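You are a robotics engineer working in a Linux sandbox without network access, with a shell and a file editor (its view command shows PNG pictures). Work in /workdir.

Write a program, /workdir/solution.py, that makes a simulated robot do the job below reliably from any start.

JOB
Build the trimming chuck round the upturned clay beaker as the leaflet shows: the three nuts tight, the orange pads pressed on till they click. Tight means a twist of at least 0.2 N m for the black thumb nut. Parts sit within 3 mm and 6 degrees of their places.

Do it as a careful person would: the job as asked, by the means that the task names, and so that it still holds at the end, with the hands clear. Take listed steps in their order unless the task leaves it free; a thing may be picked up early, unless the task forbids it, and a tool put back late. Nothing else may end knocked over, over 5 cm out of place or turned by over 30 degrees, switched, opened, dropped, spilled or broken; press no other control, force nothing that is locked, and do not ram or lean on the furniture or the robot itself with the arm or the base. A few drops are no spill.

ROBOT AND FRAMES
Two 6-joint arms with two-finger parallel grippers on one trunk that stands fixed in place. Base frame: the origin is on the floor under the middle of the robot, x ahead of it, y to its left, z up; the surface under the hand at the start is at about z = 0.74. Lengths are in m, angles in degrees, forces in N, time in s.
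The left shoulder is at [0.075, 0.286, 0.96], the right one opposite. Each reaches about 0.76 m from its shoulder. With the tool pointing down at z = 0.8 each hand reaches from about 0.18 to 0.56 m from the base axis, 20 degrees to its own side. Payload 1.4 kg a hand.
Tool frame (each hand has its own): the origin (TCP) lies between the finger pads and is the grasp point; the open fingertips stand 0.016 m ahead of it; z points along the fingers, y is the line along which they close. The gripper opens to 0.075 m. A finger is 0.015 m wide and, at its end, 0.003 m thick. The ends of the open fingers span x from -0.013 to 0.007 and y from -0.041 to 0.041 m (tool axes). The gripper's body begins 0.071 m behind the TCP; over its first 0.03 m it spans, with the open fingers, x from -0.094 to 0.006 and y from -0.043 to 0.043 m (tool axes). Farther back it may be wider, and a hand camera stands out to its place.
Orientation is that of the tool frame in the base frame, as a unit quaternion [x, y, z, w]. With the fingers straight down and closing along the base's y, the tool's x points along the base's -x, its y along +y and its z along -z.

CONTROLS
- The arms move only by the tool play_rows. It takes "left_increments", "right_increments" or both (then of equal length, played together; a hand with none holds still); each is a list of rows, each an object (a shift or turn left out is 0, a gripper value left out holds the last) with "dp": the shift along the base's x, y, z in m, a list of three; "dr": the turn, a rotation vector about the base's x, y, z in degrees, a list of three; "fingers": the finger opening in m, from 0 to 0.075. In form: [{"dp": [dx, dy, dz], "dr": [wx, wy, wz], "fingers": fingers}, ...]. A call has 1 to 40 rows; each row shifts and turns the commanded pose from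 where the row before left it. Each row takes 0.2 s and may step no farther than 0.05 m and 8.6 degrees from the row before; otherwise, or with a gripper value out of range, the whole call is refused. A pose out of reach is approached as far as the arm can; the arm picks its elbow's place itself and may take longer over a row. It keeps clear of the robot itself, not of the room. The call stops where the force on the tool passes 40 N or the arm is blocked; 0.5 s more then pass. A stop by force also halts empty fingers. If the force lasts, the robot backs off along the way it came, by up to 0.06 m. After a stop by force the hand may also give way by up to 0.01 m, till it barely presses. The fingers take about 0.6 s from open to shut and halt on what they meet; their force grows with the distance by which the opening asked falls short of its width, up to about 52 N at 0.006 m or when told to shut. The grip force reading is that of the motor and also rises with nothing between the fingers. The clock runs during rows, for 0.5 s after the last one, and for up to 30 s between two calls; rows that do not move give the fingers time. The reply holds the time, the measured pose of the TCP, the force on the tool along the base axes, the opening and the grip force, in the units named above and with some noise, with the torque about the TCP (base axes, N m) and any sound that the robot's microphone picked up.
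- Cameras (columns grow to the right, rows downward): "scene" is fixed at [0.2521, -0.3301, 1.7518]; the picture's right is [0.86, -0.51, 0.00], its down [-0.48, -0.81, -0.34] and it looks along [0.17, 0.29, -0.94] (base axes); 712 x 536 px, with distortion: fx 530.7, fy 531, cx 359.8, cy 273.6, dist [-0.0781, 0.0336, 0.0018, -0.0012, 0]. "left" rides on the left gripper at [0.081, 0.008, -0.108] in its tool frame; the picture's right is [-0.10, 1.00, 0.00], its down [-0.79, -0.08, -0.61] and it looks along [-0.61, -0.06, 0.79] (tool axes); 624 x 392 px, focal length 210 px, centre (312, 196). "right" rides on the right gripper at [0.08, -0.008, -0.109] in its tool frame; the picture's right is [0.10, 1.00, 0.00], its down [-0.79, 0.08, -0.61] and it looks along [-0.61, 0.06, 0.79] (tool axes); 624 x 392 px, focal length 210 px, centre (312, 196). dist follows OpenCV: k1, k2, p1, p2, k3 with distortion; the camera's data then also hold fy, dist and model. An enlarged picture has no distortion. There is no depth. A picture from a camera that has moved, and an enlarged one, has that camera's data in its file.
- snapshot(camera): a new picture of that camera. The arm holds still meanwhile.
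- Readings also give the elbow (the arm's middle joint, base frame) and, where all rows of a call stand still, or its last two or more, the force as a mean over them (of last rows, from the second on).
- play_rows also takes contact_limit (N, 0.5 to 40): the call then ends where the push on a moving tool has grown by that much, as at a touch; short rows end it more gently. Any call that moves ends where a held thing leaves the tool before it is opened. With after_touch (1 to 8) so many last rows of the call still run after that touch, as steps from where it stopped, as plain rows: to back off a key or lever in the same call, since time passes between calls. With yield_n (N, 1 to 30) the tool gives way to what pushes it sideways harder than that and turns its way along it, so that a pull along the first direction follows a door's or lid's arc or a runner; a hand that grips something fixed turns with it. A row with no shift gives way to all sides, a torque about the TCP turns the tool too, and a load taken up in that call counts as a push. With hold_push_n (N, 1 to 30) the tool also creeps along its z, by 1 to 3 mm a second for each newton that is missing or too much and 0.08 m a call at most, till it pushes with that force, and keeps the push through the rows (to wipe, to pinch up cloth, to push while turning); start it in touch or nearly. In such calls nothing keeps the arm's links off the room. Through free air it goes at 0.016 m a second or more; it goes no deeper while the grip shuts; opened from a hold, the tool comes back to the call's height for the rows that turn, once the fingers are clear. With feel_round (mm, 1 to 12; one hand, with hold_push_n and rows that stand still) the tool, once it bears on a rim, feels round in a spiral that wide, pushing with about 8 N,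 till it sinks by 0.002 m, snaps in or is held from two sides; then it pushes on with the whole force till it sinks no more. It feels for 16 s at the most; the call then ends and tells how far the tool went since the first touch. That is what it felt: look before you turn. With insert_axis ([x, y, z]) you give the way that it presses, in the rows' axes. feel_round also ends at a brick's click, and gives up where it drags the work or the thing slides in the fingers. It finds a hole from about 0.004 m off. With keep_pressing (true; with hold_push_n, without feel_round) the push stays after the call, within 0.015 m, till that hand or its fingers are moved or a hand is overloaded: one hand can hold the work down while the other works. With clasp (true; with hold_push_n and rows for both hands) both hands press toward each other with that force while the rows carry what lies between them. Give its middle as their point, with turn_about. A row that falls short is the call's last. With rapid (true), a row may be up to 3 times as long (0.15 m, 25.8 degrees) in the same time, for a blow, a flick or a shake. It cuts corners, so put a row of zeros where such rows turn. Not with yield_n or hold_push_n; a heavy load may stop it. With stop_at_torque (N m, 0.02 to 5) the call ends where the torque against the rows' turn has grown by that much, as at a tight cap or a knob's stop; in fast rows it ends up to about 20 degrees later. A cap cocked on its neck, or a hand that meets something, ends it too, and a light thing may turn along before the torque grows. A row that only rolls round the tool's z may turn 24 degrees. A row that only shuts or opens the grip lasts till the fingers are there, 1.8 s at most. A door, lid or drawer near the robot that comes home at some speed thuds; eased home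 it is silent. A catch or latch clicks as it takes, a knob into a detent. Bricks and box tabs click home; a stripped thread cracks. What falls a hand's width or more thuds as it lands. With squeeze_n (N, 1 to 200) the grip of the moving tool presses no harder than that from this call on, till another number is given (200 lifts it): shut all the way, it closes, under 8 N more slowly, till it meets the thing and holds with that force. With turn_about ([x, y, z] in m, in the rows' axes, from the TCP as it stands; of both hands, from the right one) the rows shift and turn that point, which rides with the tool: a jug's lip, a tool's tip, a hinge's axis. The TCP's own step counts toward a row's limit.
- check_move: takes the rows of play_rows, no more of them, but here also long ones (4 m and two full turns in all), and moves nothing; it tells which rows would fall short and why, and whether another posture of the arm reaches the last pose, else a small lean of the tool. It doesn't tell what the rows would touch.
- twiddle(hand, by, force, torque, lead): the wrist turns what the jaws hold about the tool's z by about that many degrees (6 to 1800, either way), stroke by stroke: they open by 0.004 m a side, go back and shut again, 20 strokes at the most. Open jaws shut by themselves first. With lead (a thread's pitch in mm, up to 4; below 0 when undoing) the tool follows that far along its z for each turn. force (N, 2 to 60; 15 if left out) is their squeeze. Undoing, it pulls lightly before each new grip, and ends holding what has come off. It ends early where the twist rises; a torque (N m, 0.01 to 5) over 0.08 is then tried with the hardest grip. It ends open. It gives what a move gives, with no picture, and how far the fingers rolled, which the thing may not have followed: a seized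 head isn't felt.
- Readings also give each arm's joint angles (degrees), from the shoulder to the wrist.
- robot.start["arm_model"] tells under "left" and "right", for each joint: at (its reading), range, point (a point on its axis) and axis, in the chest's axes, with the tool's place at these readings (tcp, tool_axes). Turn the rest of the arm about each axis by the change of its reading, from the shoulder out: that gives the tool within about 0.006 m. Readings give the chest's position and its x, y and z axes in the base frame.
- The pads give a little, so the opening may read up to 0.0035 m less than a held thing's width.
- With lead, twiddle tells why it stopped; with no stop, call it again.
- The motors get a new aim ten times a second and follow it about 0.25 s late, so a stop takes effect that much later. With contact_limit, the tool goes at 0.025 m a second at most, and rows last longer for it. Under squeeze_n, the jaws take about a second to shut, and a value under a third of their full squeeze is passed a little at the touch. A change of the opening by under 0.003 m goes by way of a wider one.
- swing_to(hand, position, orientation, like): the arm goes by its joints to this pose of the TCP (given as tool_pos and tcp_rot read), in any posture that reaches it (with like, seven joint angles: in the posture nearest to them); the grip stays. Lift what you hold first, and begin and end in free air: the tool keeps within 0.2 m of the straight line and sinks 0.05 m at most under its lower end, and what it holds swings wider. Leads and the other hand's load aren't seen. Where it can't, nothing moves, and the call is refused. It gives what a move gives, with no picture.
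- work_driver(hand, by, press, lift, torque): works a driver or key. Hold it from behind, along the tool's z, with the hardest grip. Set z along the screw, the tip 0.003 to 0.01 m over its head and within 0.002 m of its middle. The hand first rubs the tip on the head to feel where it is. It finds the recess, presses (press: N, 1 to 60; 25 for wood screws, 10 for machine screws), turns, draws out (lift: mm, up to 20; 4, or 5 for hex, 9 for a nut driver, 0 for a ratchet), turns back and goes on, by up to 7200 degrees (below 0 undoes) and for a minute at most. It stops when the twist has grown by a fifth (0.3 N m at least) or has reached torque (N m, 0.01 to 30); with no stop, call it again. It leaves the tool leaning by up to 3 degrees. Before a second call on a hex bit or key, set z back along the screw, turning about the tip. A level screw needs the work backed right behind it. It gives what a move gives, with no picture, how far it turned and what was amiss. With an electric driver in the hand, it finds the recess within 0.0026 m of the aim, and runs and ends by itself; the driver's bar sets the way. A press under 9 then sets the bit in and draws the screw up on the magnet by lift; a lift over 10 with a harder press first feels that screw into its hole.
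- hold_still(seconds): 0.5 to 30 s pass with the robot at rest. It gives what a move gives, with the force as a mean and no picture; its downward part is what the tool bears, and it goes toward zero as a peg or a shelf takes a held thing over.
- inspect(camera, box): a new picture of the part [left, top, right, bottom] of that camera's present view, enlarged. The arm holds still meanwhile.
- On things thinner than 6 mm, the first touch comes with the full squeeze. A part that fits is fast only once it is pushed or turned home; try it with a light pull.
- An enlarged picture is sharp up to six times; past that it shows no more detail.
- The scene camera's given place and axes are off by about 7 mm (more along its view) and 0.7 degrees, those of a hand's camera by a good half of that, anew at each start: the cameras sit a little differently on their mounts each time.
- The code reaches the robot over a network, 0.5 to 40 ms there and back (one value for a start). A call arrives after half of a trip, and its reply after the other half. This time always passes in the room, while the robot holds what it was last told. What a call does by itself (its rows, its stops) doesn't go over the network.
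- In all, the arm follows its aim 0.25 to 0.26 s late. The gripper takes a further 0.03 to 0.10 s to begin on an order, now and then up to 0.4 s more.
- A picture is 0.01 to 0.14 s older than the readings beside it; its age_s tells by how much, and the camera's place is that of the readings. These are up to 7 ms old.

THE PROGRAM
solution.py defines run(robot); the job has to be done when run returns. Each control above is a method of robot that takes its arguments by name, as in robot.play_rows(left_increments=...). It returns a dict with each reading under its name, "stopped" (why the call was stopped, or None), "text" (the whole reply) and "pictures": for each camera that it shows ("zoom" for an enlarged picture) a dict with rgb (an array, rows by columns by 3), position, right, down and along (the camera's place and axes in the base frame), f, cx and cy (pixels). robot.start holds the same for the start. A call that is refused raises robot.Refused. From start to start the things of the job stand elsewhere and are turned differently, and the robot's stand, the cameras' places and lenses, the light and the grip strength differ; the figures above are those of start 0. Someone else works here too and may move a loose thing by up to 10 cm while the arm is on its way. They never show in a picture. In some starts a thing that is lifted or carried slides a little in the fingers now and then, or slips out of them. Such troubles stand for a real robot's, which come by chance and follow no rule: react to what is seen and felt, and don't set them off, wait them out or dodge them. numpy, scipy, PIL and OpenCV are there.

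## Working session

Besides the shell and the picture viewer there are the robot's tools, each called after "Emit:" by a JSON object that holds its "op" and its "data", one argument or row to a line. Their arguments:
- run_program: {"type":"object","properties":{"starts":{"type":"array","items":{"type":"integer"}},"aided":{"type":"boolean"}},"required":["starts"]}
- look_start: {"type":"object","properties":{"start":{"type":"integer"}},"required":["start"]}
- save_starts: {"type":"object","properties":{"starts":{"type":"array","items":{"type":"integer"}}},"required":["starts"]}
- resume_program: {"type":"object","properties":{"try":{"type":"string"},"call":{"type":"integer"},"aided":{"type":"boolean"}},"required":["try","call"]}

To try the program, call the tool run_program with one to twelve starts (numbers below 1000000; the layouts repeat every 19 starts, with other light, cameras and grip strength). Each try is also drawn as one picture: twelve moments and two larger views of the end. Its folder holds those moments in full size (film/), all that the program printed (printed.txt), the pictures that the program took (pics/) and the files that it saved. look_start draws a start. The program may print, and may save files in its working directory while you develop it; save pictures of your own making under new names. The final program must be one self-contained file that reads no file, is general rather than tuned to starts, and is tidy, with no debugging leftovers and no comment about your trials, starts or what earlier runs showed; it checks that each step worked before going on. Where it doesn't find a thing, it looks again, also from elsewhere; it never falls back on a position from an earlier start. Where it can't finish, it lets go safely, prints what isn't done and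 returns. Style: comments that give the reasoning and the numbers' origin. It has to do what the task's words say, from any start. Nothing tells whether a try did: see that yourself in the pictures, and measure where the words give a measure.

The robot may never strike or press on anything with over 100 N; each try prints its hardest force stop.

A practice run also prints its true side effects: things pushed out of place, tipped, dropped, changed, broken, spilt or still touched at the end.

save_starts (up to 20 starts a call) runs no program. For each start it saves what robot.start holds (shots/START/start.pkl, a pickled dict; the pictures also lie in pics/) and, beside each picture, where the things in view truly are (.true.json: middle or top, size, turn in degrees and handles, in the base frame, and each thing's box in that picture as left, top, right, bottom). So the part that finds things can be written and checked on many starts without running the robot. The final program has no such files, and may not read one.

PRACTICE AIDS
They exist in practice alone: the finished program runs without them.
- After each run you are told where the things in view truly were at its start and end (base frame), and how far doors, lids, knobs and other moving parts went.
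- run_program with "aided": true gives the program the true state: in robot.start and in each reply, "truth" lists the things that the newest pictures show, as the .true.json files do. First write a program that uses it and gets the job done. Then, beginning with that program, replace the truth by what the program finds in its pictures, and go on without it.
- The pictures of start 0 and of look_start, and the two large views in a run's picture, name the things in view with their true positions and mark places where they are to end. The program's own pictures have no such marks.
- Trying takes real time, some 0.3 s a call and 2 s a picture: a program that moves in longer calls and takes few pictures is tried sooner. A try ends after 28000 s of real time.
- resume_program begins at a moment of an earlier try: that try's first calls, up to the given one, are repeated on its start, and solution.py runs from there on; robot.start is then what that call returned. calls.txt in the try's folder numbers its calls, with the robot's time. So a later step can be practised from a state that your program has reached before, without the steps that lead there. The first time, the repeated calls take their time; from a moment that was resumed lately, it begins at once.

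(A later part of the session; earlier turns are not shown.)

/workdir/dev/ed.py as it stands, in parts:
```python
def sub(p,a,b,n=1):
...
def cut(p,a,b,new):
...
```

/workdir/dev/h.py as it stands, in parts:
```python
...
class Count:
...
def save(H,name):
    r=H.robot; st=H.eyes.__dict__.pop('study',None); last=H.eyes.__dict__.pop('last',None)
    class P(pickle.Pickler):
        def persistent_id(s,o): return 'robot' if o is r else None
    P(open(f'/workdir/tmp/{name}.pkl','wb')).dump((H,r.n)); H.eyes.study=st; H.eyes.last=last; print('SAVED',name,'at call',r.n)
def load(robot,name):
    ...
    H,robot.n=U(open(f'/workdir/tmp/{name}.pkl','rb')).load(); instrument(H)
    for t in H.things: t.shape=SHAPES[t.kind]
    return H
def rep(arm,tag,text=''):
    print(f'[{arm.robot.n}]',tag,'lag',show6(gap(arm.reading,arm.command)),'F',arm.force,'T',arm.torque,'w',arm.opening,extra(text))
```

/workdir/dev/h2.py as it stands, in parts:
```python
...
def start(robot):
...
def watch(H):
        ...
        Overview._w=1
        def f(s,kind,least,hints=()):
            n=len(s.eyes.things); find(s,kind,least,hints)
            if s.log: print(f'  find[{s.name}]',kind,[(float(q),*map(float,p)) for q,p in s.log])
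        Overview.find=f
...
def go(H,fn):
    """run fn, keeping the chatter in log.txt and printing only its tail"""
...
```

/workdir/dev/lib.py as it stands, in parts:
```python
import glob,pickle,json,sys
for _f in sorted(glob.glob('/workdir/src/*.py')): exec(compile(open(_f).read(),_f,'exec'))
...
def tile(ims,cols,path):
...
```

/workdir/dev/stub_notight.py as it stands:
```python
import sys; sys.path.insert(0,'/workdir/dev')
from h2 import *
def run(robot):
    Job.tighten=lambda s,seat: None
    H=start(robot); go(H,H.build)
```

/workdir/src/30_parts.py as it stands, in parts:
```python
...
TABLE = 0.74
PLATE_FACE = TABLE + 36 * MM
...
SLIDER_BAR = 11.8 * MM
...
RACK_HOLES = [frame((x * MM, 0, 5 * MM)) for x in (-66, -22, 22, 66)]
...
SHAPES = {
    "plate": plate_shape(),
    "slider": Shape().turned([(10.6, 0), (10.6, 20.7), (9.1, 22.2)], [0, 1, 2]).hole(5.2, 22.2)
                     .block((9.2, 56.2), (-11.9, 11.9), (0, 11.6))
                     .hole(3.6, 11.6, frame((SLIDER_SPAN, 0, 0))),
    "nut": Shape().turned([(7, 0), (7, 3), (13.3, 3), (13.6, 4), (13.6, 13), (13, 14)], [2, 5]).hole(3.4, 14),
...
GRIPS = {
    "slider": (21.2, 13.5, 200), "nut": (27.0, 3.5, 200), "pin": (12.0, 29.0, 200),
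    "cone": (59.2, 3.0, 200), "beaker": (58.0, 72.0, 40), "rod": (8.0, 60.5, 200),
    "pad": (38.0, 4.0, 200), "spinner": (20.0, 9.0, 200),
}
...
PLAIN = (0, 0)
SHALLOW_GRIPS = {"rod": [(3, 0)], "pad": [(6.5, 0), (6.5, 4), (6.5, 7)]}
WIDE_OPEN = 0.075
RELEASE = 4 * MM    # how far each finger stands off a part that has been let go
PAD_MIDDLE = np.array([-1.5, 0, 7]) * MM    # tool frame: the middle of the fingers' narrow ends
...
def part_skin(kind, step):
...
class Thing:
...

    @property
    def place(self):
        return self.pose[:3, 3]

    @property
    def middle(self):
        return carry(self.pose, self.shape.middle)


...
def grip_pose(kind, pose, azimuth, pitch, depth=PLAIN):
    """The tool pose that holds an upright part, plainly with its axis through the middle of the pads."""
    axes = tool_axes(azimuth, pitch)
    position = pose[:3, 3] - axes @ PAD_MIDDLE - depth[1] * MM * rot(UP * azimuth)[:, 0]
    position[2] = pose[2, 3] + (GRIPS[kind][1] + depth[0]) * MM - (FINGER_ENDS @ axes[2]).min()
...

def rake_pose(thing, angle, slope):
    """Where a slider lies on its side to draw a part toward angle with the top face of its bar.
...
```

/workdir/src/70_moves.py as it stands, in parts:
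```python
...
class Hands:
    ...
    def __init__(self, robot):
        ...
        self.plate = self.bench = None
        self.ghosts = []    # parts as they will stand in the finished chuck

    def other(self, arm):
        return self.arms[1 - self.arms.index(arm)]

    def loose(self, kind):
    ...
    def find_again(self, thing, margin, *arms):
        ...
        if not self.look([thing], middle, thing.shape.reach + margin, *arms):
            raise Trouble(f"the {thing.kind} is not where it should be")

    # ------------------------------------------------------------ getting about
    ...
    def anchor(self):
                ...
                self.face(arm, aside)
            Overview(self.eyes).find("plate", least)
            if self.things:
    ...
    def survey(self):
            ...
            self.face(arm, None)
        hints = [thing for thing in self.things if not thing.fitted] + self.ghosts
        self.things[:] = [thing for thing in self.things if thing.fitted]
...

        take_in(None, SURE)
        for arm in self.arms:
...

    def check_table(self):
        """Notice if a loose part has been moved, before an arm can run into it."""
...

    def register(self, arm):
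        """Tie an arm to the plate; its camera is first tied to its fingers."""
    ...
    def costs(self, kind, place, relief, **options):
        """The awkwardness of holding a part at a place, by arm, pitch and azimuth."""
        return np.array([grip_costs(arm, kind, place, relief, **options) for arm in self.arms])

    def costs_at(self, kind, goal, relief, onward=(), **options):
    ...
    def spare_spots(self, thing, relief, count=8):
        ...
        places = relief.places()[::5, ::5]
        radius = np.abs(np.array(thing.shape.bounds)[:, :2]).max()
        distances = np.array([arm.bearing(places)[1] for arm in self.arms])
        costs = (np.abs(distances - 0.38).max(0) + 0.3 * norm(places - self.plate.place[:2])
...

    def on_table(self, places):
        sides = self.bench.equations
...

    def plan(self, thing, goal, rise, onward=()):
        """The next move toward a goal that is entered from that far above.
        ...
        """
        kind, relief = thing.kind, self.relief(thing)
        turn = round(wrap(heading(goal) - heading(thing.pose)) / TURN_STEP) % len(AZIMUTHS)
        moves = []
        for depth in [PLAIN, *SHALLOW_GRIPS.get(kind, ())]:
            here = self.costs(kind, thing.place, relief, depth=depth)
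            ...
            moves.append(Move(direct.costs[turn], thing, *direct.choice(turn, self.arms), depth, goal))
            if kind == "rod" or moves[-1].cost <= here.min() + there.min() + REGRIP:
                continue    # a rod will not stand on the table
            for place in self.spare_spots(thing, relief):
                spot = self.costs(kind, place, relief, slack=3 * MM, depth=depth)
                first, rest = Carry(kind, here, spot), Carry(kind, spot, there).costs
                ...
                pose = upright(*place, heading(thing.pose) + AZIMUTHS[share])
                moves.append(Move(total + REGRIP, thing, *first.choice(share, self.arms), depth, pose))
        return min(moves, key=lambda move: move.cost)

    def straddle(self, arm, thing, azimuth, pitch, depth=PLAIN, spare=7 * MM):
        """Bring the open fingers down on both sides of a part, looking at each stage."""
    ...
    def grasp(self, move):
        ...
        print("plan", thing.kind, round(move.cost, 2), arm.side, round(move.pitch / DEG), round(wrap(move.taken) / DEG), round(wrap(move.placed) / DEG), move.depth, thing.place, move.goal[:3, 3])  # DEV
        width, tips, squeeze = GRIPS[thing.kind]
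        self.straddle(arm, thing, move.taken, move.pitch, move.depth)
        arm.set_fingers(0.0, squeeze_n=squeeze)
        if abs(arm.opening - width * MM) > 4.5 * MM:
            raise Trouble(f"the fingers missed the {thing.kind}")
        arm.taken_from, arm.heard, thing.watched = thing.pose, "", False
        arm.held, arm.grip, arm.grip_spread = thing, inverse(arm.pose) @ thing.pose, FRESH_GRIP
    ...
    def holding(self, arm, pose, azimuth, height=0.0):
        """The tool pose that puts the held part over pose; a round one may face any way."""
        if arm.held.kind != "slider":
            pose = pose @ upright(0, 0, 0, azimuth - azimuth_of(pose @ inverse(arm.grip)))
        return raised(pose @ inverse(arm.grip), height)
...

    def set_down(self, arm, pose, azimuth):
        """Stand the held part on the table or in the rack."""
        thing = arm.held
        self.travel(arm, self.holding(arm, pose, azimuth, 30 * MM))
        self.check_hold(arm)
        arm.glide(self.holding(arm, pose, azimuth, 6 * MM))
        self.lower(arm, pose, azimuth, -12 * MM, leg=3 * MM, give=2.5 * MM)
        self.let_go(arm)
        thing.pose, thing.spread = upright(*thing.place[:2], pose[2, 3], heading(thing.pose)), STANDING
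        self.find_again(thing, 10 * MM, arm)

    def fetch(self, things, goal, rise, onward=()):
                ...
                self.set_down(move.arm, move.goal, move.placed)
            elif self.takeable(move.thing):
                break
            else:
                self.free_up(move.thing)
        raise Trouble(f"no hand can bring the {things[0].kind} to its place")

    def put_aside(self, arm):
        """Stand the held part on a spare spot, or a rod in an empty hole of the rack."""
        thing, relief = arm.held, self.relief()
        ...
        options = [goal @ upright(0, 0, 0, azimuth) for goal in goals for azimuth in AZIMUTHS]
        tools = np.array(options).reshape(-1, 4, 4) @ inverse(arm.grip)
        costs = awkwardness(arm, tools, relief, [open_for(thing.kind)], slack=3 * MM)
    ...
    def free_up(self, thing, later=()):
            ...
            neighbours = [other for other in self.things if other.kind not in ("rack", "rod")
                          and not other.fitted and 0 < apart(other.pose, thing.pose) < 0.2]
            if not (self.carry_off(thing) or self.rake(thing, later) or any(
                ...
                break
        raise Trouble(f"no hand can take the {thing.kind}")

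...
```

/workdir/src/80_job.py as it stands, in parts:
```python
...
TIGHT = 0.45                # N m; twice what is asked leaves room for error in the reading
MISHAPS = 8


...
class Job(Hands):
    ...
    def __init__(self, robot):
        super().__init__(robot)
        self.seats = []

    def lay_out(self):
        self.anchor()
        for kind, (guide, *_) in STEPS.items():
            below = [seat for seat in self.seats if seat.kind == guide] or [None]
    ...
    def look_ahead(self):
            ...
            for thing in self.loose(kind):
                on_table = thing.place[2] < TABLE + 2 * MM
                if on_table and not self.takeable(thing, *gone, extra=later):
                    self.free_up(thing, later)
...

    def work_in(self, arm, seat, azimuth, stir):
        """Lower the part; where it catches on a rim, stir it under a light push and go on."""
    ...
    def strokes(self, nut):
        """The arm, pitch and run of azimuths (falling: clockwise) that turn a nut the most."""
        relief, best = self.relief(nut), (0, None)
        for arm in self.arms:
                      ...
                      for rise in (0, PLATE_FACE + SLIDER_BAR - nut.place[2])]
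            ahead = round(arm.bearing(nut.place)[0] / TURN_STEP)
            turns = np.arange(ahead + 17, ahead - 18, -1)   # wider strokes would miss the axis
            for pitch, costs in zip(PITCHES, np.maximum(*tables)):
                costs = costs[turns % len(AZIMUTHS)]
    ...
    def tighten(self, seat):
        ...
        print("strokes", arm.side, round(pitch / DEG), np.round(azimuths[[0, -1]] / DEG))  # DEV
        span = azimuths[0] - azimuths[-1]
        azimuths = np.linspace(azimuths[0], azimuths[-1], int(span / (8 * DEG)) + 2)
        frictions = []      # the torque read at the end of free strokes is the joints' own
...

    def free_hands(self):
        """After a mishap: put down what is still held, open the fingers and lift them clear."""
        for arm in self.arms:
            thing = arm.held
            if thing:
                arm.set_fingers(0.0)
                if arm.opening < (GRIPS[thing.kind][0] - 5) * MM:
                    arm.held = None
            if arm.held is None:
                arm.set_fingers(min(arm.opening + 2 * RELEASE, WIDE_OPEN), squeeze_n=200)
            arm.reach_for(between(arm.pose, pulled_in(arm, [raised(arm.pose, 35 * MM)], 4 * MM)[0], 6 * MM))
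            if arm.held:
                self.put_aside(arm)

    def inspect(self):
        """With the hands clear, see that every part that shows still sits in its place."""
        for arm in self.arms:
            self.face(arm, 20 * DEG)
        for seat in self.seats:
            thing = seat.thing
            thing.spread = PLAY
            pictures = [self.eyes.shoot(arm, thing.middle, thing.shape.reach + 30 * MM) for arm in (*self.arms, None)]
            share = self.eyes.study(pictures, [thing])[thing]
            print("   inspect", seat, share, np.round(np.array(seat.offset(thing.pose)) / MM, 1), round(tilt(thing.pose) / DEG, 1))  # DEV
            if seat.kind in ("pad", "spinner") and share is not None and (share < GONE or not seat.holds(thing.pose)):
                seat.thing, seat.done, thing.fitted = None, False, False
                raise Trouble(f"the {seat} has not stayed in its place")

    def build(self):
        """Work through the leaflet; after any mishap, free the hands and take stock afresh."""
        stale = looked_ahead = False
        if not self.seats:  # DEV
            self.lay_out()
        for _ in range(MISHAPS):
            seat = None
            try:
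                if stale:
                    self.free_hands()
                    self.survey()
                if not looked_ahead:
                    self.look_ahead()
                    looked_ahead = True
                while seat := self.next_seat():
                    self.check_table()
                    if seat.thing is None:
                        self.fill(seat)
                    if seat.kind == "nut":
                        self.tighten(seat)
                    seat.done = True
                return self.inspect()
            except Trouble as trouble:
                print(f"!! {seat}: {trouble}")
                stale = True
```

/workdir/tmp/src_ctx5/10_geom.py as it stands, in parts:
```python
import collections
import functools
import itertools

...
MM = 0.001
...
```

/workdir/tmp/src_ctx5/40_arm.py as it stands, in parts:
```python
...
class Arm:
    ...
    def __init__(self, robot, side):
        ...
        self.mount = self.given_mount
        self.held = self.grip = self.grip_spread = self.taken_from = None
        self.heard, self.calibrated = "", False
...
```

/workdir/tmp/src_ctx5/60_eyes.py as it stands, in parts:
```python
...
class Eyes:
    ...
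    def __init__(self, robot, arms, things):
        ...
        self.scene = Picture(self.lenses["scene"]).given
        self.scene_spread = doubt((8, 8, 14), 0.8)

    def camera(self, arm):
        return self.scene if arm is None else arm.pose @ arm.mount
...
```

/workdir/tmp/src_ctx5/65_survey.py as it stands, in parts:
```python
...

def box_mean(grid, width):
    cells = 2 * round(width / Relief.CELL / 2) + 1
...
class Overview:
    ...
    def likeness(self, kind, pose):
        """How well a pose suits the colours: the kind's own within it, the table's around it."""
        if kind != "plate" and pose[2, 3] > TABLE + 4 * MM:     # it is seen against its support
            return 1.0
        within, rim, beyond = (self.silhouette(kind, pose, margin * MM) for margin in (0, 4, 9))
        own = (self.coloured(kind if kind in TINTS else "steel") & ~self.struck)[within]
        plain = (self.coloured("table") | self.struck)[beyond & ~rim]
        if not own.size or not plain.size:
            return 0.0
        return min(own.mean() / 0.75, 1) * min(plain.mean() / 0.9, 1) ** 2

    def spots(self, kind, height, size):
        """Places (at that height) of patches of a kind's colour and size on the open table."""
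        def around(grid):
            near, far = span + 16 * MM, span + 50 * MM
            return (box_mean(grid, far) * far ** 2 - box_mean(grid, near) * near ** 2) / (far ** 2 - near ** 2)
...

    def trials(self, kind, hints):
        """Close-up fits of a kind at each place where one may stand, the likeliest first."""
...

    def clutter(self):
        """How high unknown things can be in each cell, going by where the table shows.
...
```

```bash
cd /workdir && python - <<'E'
import sys; sys.path.insert(0,'dev')
from ed import *

# ---------------- parts
sub('src/30_parts.py','''WIDE_OPEN = 0.075''','''# The slender parts topple if they drop: their radius at the foot (mm), and how steeply (degrees)
# they then lie, the rod on its collar.
FALLEN = {"pin": (6, 0), "rod": (4, 3.7)}
WIDE_OPEN = 0.075''')
sub('src/30_parts.py','''    @property
    def middle(self):
        return carry(self.pose, self.shape.middle)
''','''    @property
    def middle(self):
        return carry(self.pose, self.shape.middle)

    @property
    def fallen(self):
        return tilt(self.pose) > 60 * DEG
''')
sub('src/30_parts.py','''    axes = tool_axes(azimuth, pitch)
    position = pose[:3, 3] - axes @ PAD_MIDDLE''','''    if tilt(pose) > 60 * DEG:
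        return fallen_grip(kind, pose, azimuth, pitch)
    axes = tool_axes(azimuth, pitch)
    position = pose[:3, 3] - axes @ PAD_MIDDLE''')
sub('src/30_parts.py','''def rake_pose(''','''def fallen_grip(kind, pose, azimuth, pitch):
    """The same for a part that lies: it is held by its top end, with the fingers in line with it."""
    axis = pose[:3, 2]
    ahead = np.arctan2(axis[1], axis[0])
    axes = tool_axes(ahead + np.pi * (np.cos(azimuth - ahead) < 0), pitch)
    ends = np.r_[FINGER_ENDS, np.array([[6.5, 0, 4], [-14, 0, 4]]) * MM] @ axes.T
    position = pose[:3, 3] + axis * (GRIPS[kind][1] * MM - (ends @ axis).min())
    position[2] = pose[2, 3] + (1.7 - FALLEN[kind][0]) * MM - ends[:, 2].min()    # just off the table
    return frame(position, axes)


def rake_pose(''')

# ---------------- eyes
sub('src/60_eyes.py','''        self.scene_spread = doubt((8, 8, 14), 0.8)
''','''        self.scene_spread = doubt((8, 8, 14), 0.8)
        self.mirages = []   # parts that were not to be had where they had been seen
''')

# ---------------- survey
sub('src/65_survey.py','''def box_mean(grid, width):''','''def attitudes(kind, fallen=False):
    """The poses worth trying for a part that rests with its middle over the origin."""
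    pose, yaws = np.eye(4), YAWS.get(kind, [0])
    if fallen:
        radius, slope = FALLEN[kind]
        pose, yaws = frame(UP * radius * MM, rot([0, (90 - slope) * DEG, 0])), range(0, 360, 10)
    pose = shifted(pose, -carry(pose, SHAPES[kind].middle) * [1, 1, 0])
    return [upright(0, 0, 0, yaw * DEG) @ pose for yaw in yaws]


def box_mean(grid, width):''')
cut('src/65_survey.py','''        if kind != "plate" and pose[2, 3] > TABLE + 4 * MM:''','''    def spots(''','''        within, rim, beyond = (self.silhouette(kind, pose, margin * MM) for margin in (0, 4, 9))
        own = self.coloured(kind if kind in TINTS else "steel")
        if not within.any():
            return 0.0
        if kind != "plate" and carry(pose, part_skin(kind, 5 * MM))[:, 2].min() > TABLE + 3 * MM:
            # On a support it is seen against that, mirrors that if steel, and may be half hidden.
            return min(own[within].mean() / 0.4, 1) if kind in TINTS else 1.0
        plain = (self.coloured("table") | self.struck)[beyond & ~rim]
        return min((own & ~self.struck)[within].mean() / 0.75, 1) * min(plain.mean() / 0.9, 1) ** 2

''')
cut('src/65_survey.py','''    def trials(self, kind, hints):''','''    def clutter(self):''','''    def trials(self, kind, hints, disturbed):
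        """Close-up fits of a kind at each place where one may be, the likeliest first.

        Rods are found in the rack, and all else standing on the table, unless disturbed since.
        """
        shape = SHAPES[kind]
        slack = 12 * MM + 0.1 * np.ptp(shape.bounds, axis=0)[:2].max()
        for poses in hints:
            yield self.examine(kind, poses, slack)
        for rack in [thing for thing in self.eyes.things if (kind, thing.kind) == ("rod", "rack")]:
            yield from (self.examine(kind, [rack.pose @ hole], 4 * MM) for hole in RACK_HOLES)
        searches = [attitudes(kind, True)] * (disturbed and kind in FALLEN) if kind in FALLEN else []
        searches = [attitudes(kind)] * (disturbed or kind != "rod") + searches
        level = PLATE_FACE if kind == "plate" else TABLE
        for poses in searches:
            size = np.ptp(carry(poses[0], np.array(shape.bounds)), axis=0)[:2]
            for spot in self.spots(kind, level + carry(poses[0], shape.middle)[2], size):
                quality, pose = self.examine(kind, [shifted(p, [*spot[:2], level]) for p in poses], slack)
                if quality > FOUND and norm(carry(pose, shape.middle) - spot) > slack / 2:
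                    quality, pose = self.examine(kind, [pose], slack)   # it may lie farther off still
                yield quality, pose

    def find(self, kind, least, hints, disturbed=False):
        """Add to the known things what is missing of a kind and fits at least that well.

        Fits that fall short of that are added to the hints, for other views to try.
        """
        def same(a, b):
            return norm((a.middle - b.middle)[:2]) < (25 if a.fallen or b.fallen else 12) * MM

        known = [thing for thing in self.eyes.things if thing.kind == kind]
        missing, fits = KIT[kind] - len(known), []
        for count, (quality, pose) in enumerate(self.trials(kind, list(hints), disturbed) if missing else ()):
            thing = Thing(kind, pose, STANDING)
            if quality > FOUND and not any(same(thing, other) for other in known):
                quality *= 0.75 ** sum(m.kind == kind and same(thing, m) for m in self.eyes.mirages)
                if kind == "pin" or thing.fallen:   # a plain bit of steel fits many things
                    quality *= 0.82
                fits = [fit for fit in fits if not same(thing, fit[1]) or fit[0] > quality]
                if not any(same(thing, fit[1]) for fit in fits):
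                    fits.append((quality, thing))
            tried = count + 1 >= len(hints) + len(RACK_HOLES) * (kind == "rod")
            if tried and sum(quality > SURE for quality, _ in fits) >= missing:
                break
        fits.sort(key=lambda fit: -fit[0])
        self.log = [(round(q, 2), t.middle[:2].round(3), t.fallen, q > least) for q, t in fits]  # DEV
        for quality, thing in fits[:missing]:
            if quality > least:
                self.eyes.things.append(thing)
                self.strike(thing)
            elif all(apart(thing.pose, poses[0]) > 8 * MM for poses in hints):
                hints.append([thing.pose])

''')
sub('src/65_survey.py','''        searches = [attitudes(kind, True)] * (disturbed and kind in FALLEN) if kind in FALLEN else []
        searches = [attitudes(kind)] * (disturbed or kind != "rod") + searches
''','''        searches = [attitudes(kind)] if disturbed or kind != "rod" else []
        if disturbed and kind in FALLEN:
            searches.append(attitudes(kind, fallen=True))
''')
sub('dev/h2.py','''        def f(s,kind,least,hints=()):
            n=len(s.eyes.things); find(s,kind,least,hints)
            if s.log: print(f'  find[{s.name}]',kind,[(float(q),*map(float,p)) for q,p in s.log])''','''        def f(s,kind,*a,**k):
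            n=len(s.eyes.things); find(s,kind,*a,**k)
            if s.log: print(f'  find[{s.name}]',kind,[(float(q),*map(float,p),*['lying']*int(l),*['no']*(not ok)) for q,p,l,ok in s.log[:4]])''')

# ---------------- moves
sub('src/70_moves.py','''        self.ghosts = []    # parts as they will stand in the finished chuck
''','''        self.ghosts = []    # parts as they will stand in the finished chuck
        self.dropped = []   # parts as they were when they slipped out
        self.last_move = None
        self.shunned = np.zeros((len(self.arms), len(PITCHES), len(AZIMUTHS)))
''')
sub('src/70_moves.py','''            raise Trouble(f"the {thing.kind} is not where it should be")
''','''            raise self.astray(thing, "is not where it should be")

    def astray(self, thing, how):
        """The trouble of a part that is not to be had; what looked like it is trusted less from now on."""
        self.eyes.mirages.append(Thing(thing.kind, thing.pose))
        return Trouble(f"the {thing.kind} {how}")
''')
sub('src/70_moves.py','''Overview(self.eyes).find("plate", least)''','''Overview(self.eyes).find("plate", least, [])''')
cut('src/70_moves.py','''        hints = [thing for thing in self.things if not thing.fitted] + self.ghosts''','''        take_in(None, SURE)''','''        hints = {kind: [[thing.pose] for thing in self.loose(kind)] for kind in KIT}
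        for thing in self.dropped:
            hints[thing.kind] += self.landings(thing)
        self.things[:] = [thing for thing in self.things if thing.fitted]
        self.ground = np.full_like(self.ground, TABLE + TALLEST)
        hulls, disturbed = [], self.bench is not None

        def take_in(arm, least):
            view = Overview(self.eyes, arm)
            if disturbed:   # what has been moved, or has rolled, is still near the rest
                view.reachable &= self.on_table(view.places, 0.2)
            for kind in KIT:
                view.find(kind, least, hints[kind], disturbed)
            hulls.append(view.clutter())

''')
cut('src/70_moves.py','''    def check_table(self):''','''    def register(''','''    def landings(self, thing):
        """Poses to try for a dropped part apart from the open table: in its seat, on the plate or rack."""
        hints = [[ghost.pose] for ghost in self.ghosts
                 if ghost.kind == thing.kind and apart(ghost.pose, thing.pose) < 0.03]
        tops = Relief(np.zeros_like(self.ground), [self.plate, *self.loose("rack")]).layers[0]
        for place in thing.middle + corners((-0.022, 0, 0.022), (-0.022, 0, 0.022), [0]):
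            place[2] = tops[Relief.cells(place)]
            for fallen in (False, True)[:1 + (thing.kind in FALLEN)] if place[2] > TABLE else ():
                hints.append([shifted(pose, place) for pose in attitudes(thing.kind, fallen)])
        return hints

    def check_table(self):
        """Notice if a loose part has been moved, before an arm can run into it."""
        eye = self.eyes.scene[:3, 3]
        limbs = np.concatenate([beads(arm, [arm.pose])[0] for arm in self.arms]) - eye
        for thing in self.things:
            # The wrist's motors stand out by up to 9 cm from the arm's middle line.
            in_view = norm(np.cross(limbs, unit(thing.middle - eye))).min() > 0.09 + thing.shape.reach
            if in_view and not thing.fitted and thing.kind != "rod":
                picture = self.eyes.shoot(None, thing.middle, thing.shape.reach + 10 * MM)
                share = self.eyes.study([picture], [thing], learn=False)[thing]
                if share is not None and share < GONE and thing.watched:
                    raise Trouble(f"the {thing.kind} has been moved")
                thing.watched |= (share or 0) > SURE

''')
sub('src/70_moves.py','''        return np.array([grip_costs(arm, kind, place, relief, **options) for arm in self.arms])
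''','''        return np.array([grip_costs(arm, kind, place, relief, **options) for arm in self.arms]) + self.shunned

    def shun(self, move):
        """Make grips like those of a move that went wrong less attractive, so the next try differs."""
        for azimuth in {move.taken, move.placed} - {None}:
            unlike = np.hypot((PITCHES[:, None] - move.pitch) / (15 * DEG), wrap(AZIMUTHS - azimuth) / (35 * DEG))
            self.shunned[self.arms.index(move.arm)] += 0.5 * np.exp(-unlike ** 2)
''')
sub('src/70_moves.py','''        radius = np.abs(np.array(thing.shape.bounds)[:, :2]).max()
''','''        radius = thing.shape.reach if thing.fallen else np.abs(np.array(thing.shape.bounds)[:, :2]).max()
''')
cut('src/70_moves.py','''    def on_table(self, places):''','''    def plan(self''','''    def stands(self, thing, relief):
        """Where a part can be stood aside: a rod in an empty hole of the rack, others on the table."""
        if thing.kind != "rod":
            return self.spare_spots(thing, relief)
        holes = [rack.pose @ hole for rack in self.loose("rack") for hole in RACK_HOLES]
        rods = [rod for rod in self.loose("rod") if rod is not thing]
        return [hole[:3, 3] for hole in holes if all(apart(hole, rod.pose) > 0.02 for rod in rods)]

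    def on_table(self, places, margin=0.04):
        sides = self.bench.equations
        return (places[..., :2] @ sides[:, :2].T + sides[:, 2]).max(-1) < margin

''')
sub('src/70_moves.py','''        kind, relief = thing.kind, self.relief(thing)
        turn = round''','''        kind, relief = thing.kind, self.relief(thing)
        if thing.fallen:
            return self.plan_fallen(thing, goal, rise, relief)
        turn = round''')
sub('src/70_moves.py','''            if kind == "rod" or moves[-1].cost <= here.min() + there.min() + REGRIP:
                continue    # a rod will not stand on the table
            for place in self.spare_spots(thing, relief):
''','''            regrip = REGRIP * (4 if kind == "rod" else 1)     # a rod has to be threaded into the rack
            if moves[-1].cost <= here.min() + there.min() + regrip:
                continue
            for place in self.stands(thing, relief):
''')
sub('src/70_moves.py','''moves.append(Move(total + REGRIP, thing,''','''moves.append(Move(total + regrip, thing,''')
sub('src/70_moves.py','''    def straddle(self''','''    def plan_fallen(self, thing, goal, rise, relief):
        """The same for a part that lies.

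        Taken with the fingers leaning toward its foot, it can be tipped upright without the hand
        getting level. Where it points the wrong way for that, it is first laid down anew.
        """
        def costs(tools, spare=RELEASE, **options):
            openings = open_for(kind, spare), open_for(kind, 0)
            return np.array([awkwardness(arm, tools, relief, openings, **options) for arm in self.arms])

        def best(total, placed, pose):
            arm, grip = np.unravel_index(total.argmin(), total.shape)
            return Move(total.min(), thing, self.arms[arm], *grips[grip], placed(arm, grip), PLAIN, pose)

        kind, ahead = thing.kind, np.arctan2(thing.pose[1, 2], thing.pose[0, 2])
        grips = list(itertools.product(PITCHES, (ahead, ahead + np.pi)))
        held = inverse(thing.pose) @ [fallen_grip(kind, thing.pose, way, pitch) for pitch, way in grips]
        here, steep = costs(thing.pose @ held, 6 * MM), held[:, 2, 2] < -np.sin(20 * DEG)
        spins = np.array([upright(0, 0, 0, azimuth) for azimuth in AZIMUTHS])
        moves, tipped = [], np.full_like(here, np.inf)
        for pose in [goal, *(upright(*place) for place in self.stands(thing, relief)[:4])]:
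            tools = pose @ spins @ held[:, None]
            there = np.full((*here.shape, len(spins)), np.inf)
            there[:, steep] = costs(tools[steep], rise=rise) + REGRIP * (pose is not goal)
            tipped = np.minimum(tipped, there.min(2))
            moves.append(best(here + there.min(2), lambda a, g: azimuth_of(tools[g, there[a, g].argmin()]), pose))
        lying = shifted(thing.pose, [*-thing.middle[:2], FALLEN[kind][0] * MM - thing.place[2]])
        for place, turn in itertools.product(self.spare_spots(thing, relief, 4), AZIMUTHS[::3]):
            pose = upright(*place, turn) @ lying
            there = costs(pose @ held, 6 * MM, slack=4 * MM)
            moves.append(best(here + there + 2 * REGRIP + (there + tipped).min(), lambda a, g: None, pose))
        return min(moves, key=lambda move: move.cost)

    def straddle(self''')
sub('src/70_moves.py','''        width, tips, squeeze = GRIPS[thing.kind]
''','''        width, tips, squeeze = GRIPS[thing.kind]
        self.last_move = move
''')
sub('src/70_moves.py','''            raise Trouble(f"the fingers missed the {thing.kind}")
        arm.taken_from, arm.heard, thing.watched = thing.pose, "", False''','''            raise self.astray(thing, "was not between the fingers")
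        arm.heard, thing.watched = "", False''')
sub('src/40_arm.py','''self.grip_spread = self.taken_from = None''','''self.grip_spread = None''')
sub('src/70_moves.py','''        if arm.held.kind != "slider":
            pose = pose @''','''        if arm.held.kind != "slider" and azimuth is not None:
            pose = pose @''')
sub('src/70_moves.py','''        """Stand the held part on the table or in the rack."""''','''        """Put the held part on the table."""''')
sub('src/70_moves.py','''        thing.pose, thing.spread = upright(*thing.place[:2], pose[2, 3], heading(thing.pose)), STANDING
''','''        thing.pose, thing.spread = nudged(pose, gap(thing.pose, pose) * [1, 1, 0, 0, 0, 1]), STANDING
''')
sub('src/70_moves.py','''            elif self.takeable(move.thing):
                break
            else:
                self.free_up(move.thing)
        raise Trouble(f"no hand can bring the {things[0].kind} to its place")''','''            elif move.thing.fallen or self.takeable(move.thing):
                break
            else:
                self.free_up(move.thing)
        raise self.astray(things[0], "cannot be brought to its place")''')
cut('src/70_moves.py','''        """Stand the held part on a spare spot, or a rod''','''        tools = np.array(options)''','''        """Stand the held part wherever that is easiest."""
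        thing, relief = arm.held, self.relief()
        options = [upright(*place, azimuth) for place in self.stands(thing, relief) for azimuth in AZIMUTHS]
''')
sub('src/70_moves.py','''                          and not other.fitted and 0 < apart''','''                          and not other.fitted and not other.fallen and 0 < apart''')
sub('src/70_moves.py','''        raise Trouble(f"no hand can take the {thing.kind}")''','''        raise self.astray(thing, "is where no hand can take it")''')

# ---------------- job
sub('src/80_job.py','''                on_table = thing.place[2] < TABLE + 2 * MM
                if on_table and not''','''                on_table = thing.place[2] < TABLE + 2 * MM and not thing.fallen
                if on_table and not''')
sub('src/80_job.py','''    def work_in(self''','''    def set_down(self, arm, pose, azimuth):
        """A rod only stands in the rack, where it has to be worked in like any other seat."""
        thing = arm.held
        if thing.kind != "rod" or azimuth is None:
            return super().set_down(arm, pose, azimuth)
        rack = self.loose("rack")[0]
        seat = RackHole(rack, min(RACK_HOLES, key=lambda hole: apart(rack.pose @ hole, pose)))
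        self.insert(arm, seat, azimuth)
        thing.pose, thing.spread = seat.goal, STANDING

    def work_in(self''')
cut('src/80_job.py','''        relief, best = self.relief(nut), (0, None)''','''            ahead = round(''','''        sunk = [nut.place[0], nut.place[1], PLATE_FACE + SLIDER_BAR]
        relief, best = self.relief(nut), (0, None)
        tables = [self.costs("nut", place, relief, spare=RELEASE, slack=4 * MM) for place in (nut.place, sunk)]
        for arm, table in zip(self.arms, np.maximum(*tables)):
''')
sub('src/80_job.py','''zip(PITCHES, np.maximum(*tables))''','''zip(PITCHES, table)''')
sub('src/80_job.py','''        span = azimuths[0] - azimuths[-1]
''','''        self.last_move = Move(0, nut, arm, pitch, azimuths[0], azimuths[-1], PLAIN, seat.goal)
        span = azimuths[0] - azimuths[-1]
''')
cut('src/80_job.py','''    def free_hands(self):''','''    def inspect(self):''','''    def free_hands(self):
        """After a mishap: put down what is still held, open the fingers and lift them clear."""
        for arm in self.arms:
            thing = arm.held
            if thing:
                arm.set_fingers(0.0)
                if arm.opening < (GRIPS[thing.kind][0] - 5) * MM:
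                    self.things.remove(thing)
                    self.dropped.append(thing)
                    thing.pose, arm.held = arm.pose @ arm.grip, None
            if arm.held is None:
                arm.set_fingers(min(arm.opening + 2 * RELEASE, WIDE_OPEN), squeeze_n=200)
            clear = pulled_in(arm, [raised(arm.pose, 35 * MM)], 4 * MM)[0]     # past the deepest seat
            if clear[2, 3] < 1.0:
                arm.reach_for(between(arm.pose, clear, 6 * MM))
            if arm.held:
                self.put_aside(arm)

    def stand_down(self):
        """Leave the hands empty and out of the way, whatever has gone before."""
        with contextlib.suppress(*self.mishaps):
            self.free_hands()
        for arm in self.arms:
            with contextlib.suppress(*self.mishaps):
                if arm.held:    # there is no better place for it than straight down
                    pose = arm.pose @ arm.grip
                    self.lower(arm, pose, None, TABLE - pose[2, 3] - 5 * MM)
                    self.let_go(arm)
                self.face(arm, None)

''')
cut('src/80_job.py','''    def build(self):''',None,'''    def build(self):
        """Work through the leaflet; after any mishap, free the hands and take stock afresh."""
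        failures, stale = collections.Counter(), False
        while True:
            step, self.last_move = "taking stock", None
            try:
                if stale:
                    self.free_hands()
                    self.survey()
                step = "clearing the way"
                if failures[step] < 3:      # it is only a precaution
                    self.look_ahead()
                while seat := self.next_seat():
                    step = str(seat)
                    self.check_table()
                    if seat.thing is None:
                        self.fill(seat)
                    if seat.kind == "nut":
                        self.tighten(seat)
                    seat.done, self.last_move = True, None
                    self.shunned[:] = 0
                step = "the last look"
                return self.inspect()
            except self.mishaps as trouble:
                print(f"!! {step}: {trouble}")  # DEV
                if not isinstance(trouble, Trouble): traceback.print_exc(file=sys.stdout)  # DEV
                failures[step] += 1
                if failures[step] == TRIES:
                    raise Trouble(f"{step}: {trouble}") from trouble
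                if self.last_move:
                    self.shun(self.last_move)
                stale = True


def run(robot):
    job = Job(robot)
    try:
        job.lay_out()
        job.build()
    except job.mishaps as trouble:
        job.stand_down()
        undone = [str(seat) for seat in job.seats if not seat.done] or ["the check of the whole chuck"]
        print(f"Gave up at {trouble}. Not done: {', '.join(undone) if job.seats else 'everything'}.")
    else:
        print("The chuck is built: the nuts are tight and the pads have clicked.")
''')
sub('src/80_job.py','''MISHAPS = 8
''','''TRIES = 6                   # at any one step, before giving up
''')
sub('src/80_job.py','''        self.seats = []

    def lay_out''','''        self.seats = []
        # A fit that breaks down numerically is a mishap like any other.
        self.mishaps = Trouble, robot.Refused, ValueError, cv2.error

    def lay_out''')
sub('src/10_geom.py','import collections\n','import collections\nimport contextlib\n')
sub('dev/lib.py','import glob,pickle,json,sys','import glob,pickle,json,sys,traceback')
open('dev/stub_notight.py','w').write('''import sys; sys.path.insert(0,'/workdir/dev')
from h2 import *
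def run(robot):
    Job.tighten=lambda s,seat: None
    whole(start(robot))
''')
open('dev/stub_full.py','w').write('''import sys; sys.path.insert(0,'/workdir/dev')
from h2 import *
def run(robot):
    whole(start(robot))
''')
open('dev/h2.py','a').write('''
def whole(H,fresh=True):
    def f():
        try:
            if fresh: H.lay_out()
            H.build(); print('BUILT',H.robot.t)
        except H.mishaps as t:
            H.stand_down(); print('GAVE UP',repr(t))
    go(H,f)
''')
sub('dev/h.py','''    for t in H.things: t.shape=SHAPES[t.kind]
''','''    for t in H.things: t.shape=SHAPES[t.kind]
    for k,v in dict(dropped=[],last_move=None,shunned=np.zeros((2,len(PITCHES),len(AZIMUTHS)))).items(): H.__dict__.setdefault(k,v)
    H.eyes.__dict__.setdefault('mirages',[]); H.mishaps=Trouble,robot.Refused,ValueError,cv2.error
''')
sub('dev/h.py','''    r=H.robot; st=''','''    mis=H.__dict__.pop('mishaps',None); r=H.robot; st=''')
sub('dev/h.py','''H.eyes.study=st; H.eyes.last=last;''','''H.eyes.study=st; H.eyes.last=last; H.mishaps=mis;''')
E
cat > solution.py <<'E'
import sys; sys.path.insert(0,'/workdir/dev')
from h2 import *
def run(robot):
    H=load(robot,'s_030_start36_762'); watch(H)
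    def f():
        H.check_table(); seat=H.next_seat(); H.fill(seat)
    go(H,f)
E
python -c "import solution"; cat dev/kin.py | head -60
```

```text
"""offline kinematic run of the planner from saved survey states"""
import sys,io,contextlib,traceback; sys.path.insert(0,'/workdir/dev')
from h import *
class Dummy: pass
def fresh(n):
    class U(pickle.Unpickler):
        def persistent_load(s,i): return None
    old,_=U(open(f'/workdir/tmp/sv_{n}.pkl','rb')).load()
    r=Dummy(); r.start=pickle.load(open(f'/workdir/shots/{n}/start.pkl','rb'))
    H=Job(r)
    for a,b in zip(H.arms,old.arms): a.__dict__.update({k:v for k,v in b.__dict__.items() if k not in('robot','linkage')})
    for t in old.things:
        u=Thing(t.kind,t.pose,t.spread); u.fitted=t.fitted; H.things.append(u)
        if t.kind=='plate': H.plate=u
    H.ground=old.ground; H.bench=old.bench; H.eyes.scene=old.eyes.scene
    H.survey=H.anchor=lambda *a,**k:None
    H.ground=np.maximum(np.where(old.ground==np.float32(.915),TABLE,old.ground),Relief.bare(H.arms)); H.lay_out()
    return H
STAT={}
def play(s,commands,fingers=None,**o):
    for c in commands:
        if s.linkage.room(c)<-1*MM:
            print('   SHORT',s.side,c[:3,3],s.linkage.room(c)); s.command=s.reading; return False
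        s.note(c); s.command=c
    STAT['rows']=STAT.get('rows',0)+len(commands)
    if fingers is not None:
        if fingers>0: s.opening=fingers
        else:
            t=min(HH.things,key=lambda t:norm(t.place+UP*(GRIPS.get(t.kind,[0,999])[1]+8)*MM-s.pose[:3,3])) if s.held is None else s.held
            s.opening=GRIPS[t.kind][0]*MM if sys._getframe(1).f_code.co_name=='set_fingers' else 0.0
    return True
Arm.play=play
def look(s,wanted,centre,radius,*arms):
    for a in s.arms:
        if a.held: a.held.pose=a.pose@a.grip
    return True
Hands.look=look
def lower(s,arm,pose,azimuth,end,**k):
    ok=arm.reach_for([s.holding(arm,pose,azimuth,0)]); arm.heard='snap'
    if not ok: raise Trouble('short lowering')
    return 0.0
Hands.lower=lower
def tighten(s,seat):
    arm,pitch,az=s.strokes(seat.thing)
    print('   strokes',arm.side,round(pitch/DEG),round((az[0]-az[-1])/DEG))
    s.straddle(arm,seat.thing,az[-1],pitch,spare=RELEASE); s.rise_from(arm,seat.thing)
Job.tighten=tighten
tp=Hands.take_post
def take_post(s,*a):
    r=tp(s,*a)
    if r is None: print('   NOPOST')
    return r
Hands.take_post=take_post
Hands.check_table=Job.inspect=lambda s: None
def fail(s,*a): raise SystemError
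Job.free_hands=fail
def runit(n):
    global HH
    HH=H=fresh(n); out=io.StringIO(); t=time.time(); STAT.clear()
    with contextlib.redirect_stdout(out):
```

Emit:
{"op": "resume_program", "data": {
  "try": "030_start36",
  "call": 762
}}

```text
start 36: the program ran to its end; ended at 707 s after 14 calls; force stops 0; side effects: tc rod2 is still touched; picture: runs/031_start36/film.png
truly, at the start (base frame, m): chuck plate middle [0.624, -0.154, 0.77], turned 90.0 degrees; centre pin middle [0.423, -0.143, 0.763], turned -115.0 degrees; centring cone middle [0.482, -0.49, 0.752], turned 44.0 degrees; leather-hard beaker middle [0.306, -0.252, 0.792], turned 59.0 degrees; trimming spinner middle [0.699, -0.332, 0.749], turned -21.0 degrees; chuck slider middle [0.371, 0.202, 0.751], turned 143.0 degrees; chuck rod middle [0.475, -0.263, 0.781], turned -89.0 degrees; chuck slider middle [0.691, 0.018, 0.751], turned -73.0 degrees; chuck rod middle [0.475, -0.307, 0.781], turned -89.0 degrees; chuck slider middle [0.42, 0.01, 0.751], turned -90.0 degrees; chuck rod middle [0.476, -0.351, 0.781], turned -89.0 degrees; black thumb nut middle [0.586, 0.179, 0.747], turned 152.0 degrees; chuck pad middle [0.619, 0.099, 0.749], turned 59.0 degrees; black thumb nut middle [0.271, 0.013, 0.747], turned -12.0 degrees; chuck pad middle [0.616, 0.011, 0.749], turned -150.0 degrees; black thumb nut middle [0.541, 0.075, 0.747], turned -44.0 degrees
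truly, at the end (base frame, m): chuck plate middle [0.624, -0.153, 0.77], turned 90.0 degrees; centre pin middle [0.624, -0.153, 0.785], turned -113.0 degrees; leather-hard beaker middle [0.624, -0.152, 0.828], turned 24.0 degrees; trimming spinner middle [0.699, -0.332, 0.749], turned -21.0 degrees; chuck slider middle [0.661, -0.09, 0.787], turned 61.0 degrees; chuck rod middle [0.65, -0.11, 0.816], turned -119.0 degrees; chuck slider middle [0.55, -0.153, 0.787], turned 179.0 degrees; chuck rod middle [0.649, -0.196, 0.816], turned -54.0 degrees; chuck slider middle [0.66, -0.216, 0.787], turned -61.0 degrees; chuck rod middle [0.573, -0.169, 0.895], turned -80.0 degrees; black thumb nut middle [0.532, -0.153, 0.801], turned 115.0 degrees; chuck pad middle [0.619, 0.099, 0.749], turned 59.0 degrees; black thumb nut middle [0.669, -0.233, 0.801], turned -81.0 degrees; chuck pad middle [0.616, 0.011, 0.749], turned -150.0 degrees; black thumb nut middle [0.67, -0.074, 0.801], turned -64.0 degrees; chuck pad middle [0.475, 0.043, 0.749], turned 116.0 degrees

    raise Trouble(f"the {self.side} arm was stopped on its way")
lib.Trouble: the right arm was stopped on its way
```

```bash
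cd /workdir && head -20 runs/031_start36/log.txt | cut -c1-600; ls runs/031_start36/film
```

```text
[763] look {'pad': 1.0} padd[0. 0. 0. 0. 0. 0.]
[764] look {'pad': 0.94} padd[0. 0. 0. 0. 0. 0.]
[765] look {'pad': 0.94} padd[0. 0. 0. 0. 0. 0.]
===== rod 2 call 765 t 0
SAVED s_031_start36_765 at call 765
plan rod 2.01 right 33 -5 5 (0, 0) [ 0.46 -0.35  0.75] [ 0.56 -0.15  0.78]
[767] look {'rod': 0.96} rd[ 1.11  2.06  0.59 -0.24  0.05  0.05] rodd[ 1.77 -0.33  0.02  0.02  0.    0.1 ]
[769] look {'rod': 0.99} rd[ 0.29  0.38 -0.11 -0.07 -0.15 -0.01] rodd[ 0.01 -0.09  0.05  0.03  0.    0.15]
[771] look {'rod': 0.95} rd[ 0.22  0.64  0.21 -0.01 -0.01  0.08] rodd[-0.06  0.05  0.04  0.03  0.    0.14]
[775] look {'rod': 0.98} rd[ 0.1   0.53 -0.97 -0.15  0.21 -0.36] rodd[-2.5   1.08 22.45 -0.4   1.18 -0.33]
   STOP right None ['right hand out of reach, approached as far as the arm can: row 15 (row 15: the arm would meet the other arm; short by 0.012 m and 1.0 degrees)', "right joints allow a turn about the tool's z of: [110.0, 0.0]", 'the right forearm leant on something, up to 14 N']
Traceback (most recent call last):
  File "/workdir/dev/h2.py", line 35, in go
    try: fn()
         ~~^^
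  File "solution.py", line 6, in f
    H.check_table(); seat=H.next_seat(); H.fill(seat)
                                         ~~~~~~^^^^^^
  File "/workdir/src/80_job.py", line 128, in fill
    self.insert(move.arm, seat, move.placed)
00_0s.png
01_25s.png
02_65s.png
03_89s.png
04_130s.png
05_161s.png
06_230s.png
07_285s.png
08_409s.png
09_504s.png
10_660s.png
11_707s.png
```

View /workdir/runs/031_start36/film/11_707s.png

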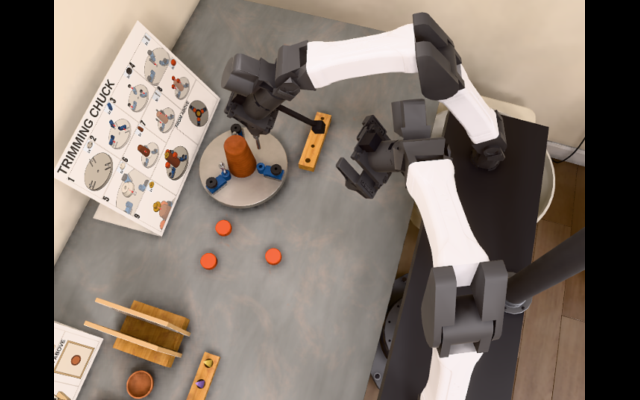

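```bash
cd /workdir && cat > dev/t10.py <<'E'
import sys; sys.path.insert(0,'/workdir/dev')
from h import *
class D: pass
ims=[]
for n in (0,10,5,13):
    r=D(); r.start=pickle.load(open(f'/workdir/shots/{n}/start.pkl','rb')); r.Refused=Exception
    H=Hands(r); L=r.start['pictures']['scene']; P=Picture(L)
    K=np.array([[L['f'],0,L['cx']],[0,L['f'],L['cy']],[0,0,1]])
    im=cv2.undistort(P.rgb[...,::-1].copy(),K,np.array(L['dist'])); im=cv2.resize(im,None,fx=2,fy=2)
    im=(255*(im/255.)**0.6).astype(np.uint8); allp=[]
    for a in H.arms:
        _,J,A,_=a.linkage.solve(a.pose)
        if n==0: print(a.side,J,A,a.linkage.links,a.linkage.wrist)
        B=beads(a,[a.pose])[0]; px,d=P.project(P.given,B); allp.append(px)
        for p,z in zip(px,d): cv2.circle(im,tuple((2*p).round().astype(int)),int(2*0.05*P.f/z),(0,255,0),1)
        for p in P.project(P.given,J)[0]: cv2.circle(im,tuple((2*p).round().astype(int)),4,(0,0,255),-1)
        for k in (0.05,0.1):
            p=P.project(P.given,J[4]+A[4]*k)[0]; cv2.circle(im,tuple((2*p).round().astype(int)),3,(255,0,0),-1)
    c=(2*np.concatenate(allp)).mean(0).astype(int); x0=np.clip(c[0]-400,0,im.shape[1]-800); y0=np.clip(c[1]-330,0,im.shape[0]-600)
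    ims.append(im[y0:y0+600,x0:x0+800])
tile(ims,2,'/workdir/tmp/m.png')
E
python dev/t10.py
```

```text
left [[0.06 0.3  0.  ]
 [0.07 0.29 0.96]
 [0.12 0.24 1.22]
 [0.31 0.07 1.24]
 [0.31 0.07 1.17]
 [0.31 0.07 1.17]] [[ 0.    0.    1.  ]
 [ 0.68  0.73 -0.  ]
 [ 0.68  0.73 -0.  ]
 [ 0.68  0.73 -0.  ]
 [ 0.73 -0.68  0.  ]
 [ 0.   -0.   -1.  ]] [0.26 0.25 0.07] [-0.04 -0.   -0.17]
right [[ 0.06 -0.3   0.  ]
 [ 0.08 -0.3   0.96]
 [ 0.11 -0.29  1.22]
 [ 0.36 -0.24  1.21]
 [ 0.36 -0.24  1.14]
 [ 0.36 -0.24  1.14]] [[ 0.    0.    1.  ]
 [-0.19  0.98  0.  ]
 [-0.19  0.98  0.  ]
 [-0.19  0.98  0.  ]
 [ 0.98  0.19  0.  ]
 [ 0.    0.   -1.  ]] [0.26 0.25 0.07] [-0.04 -0.   -0.17]
```

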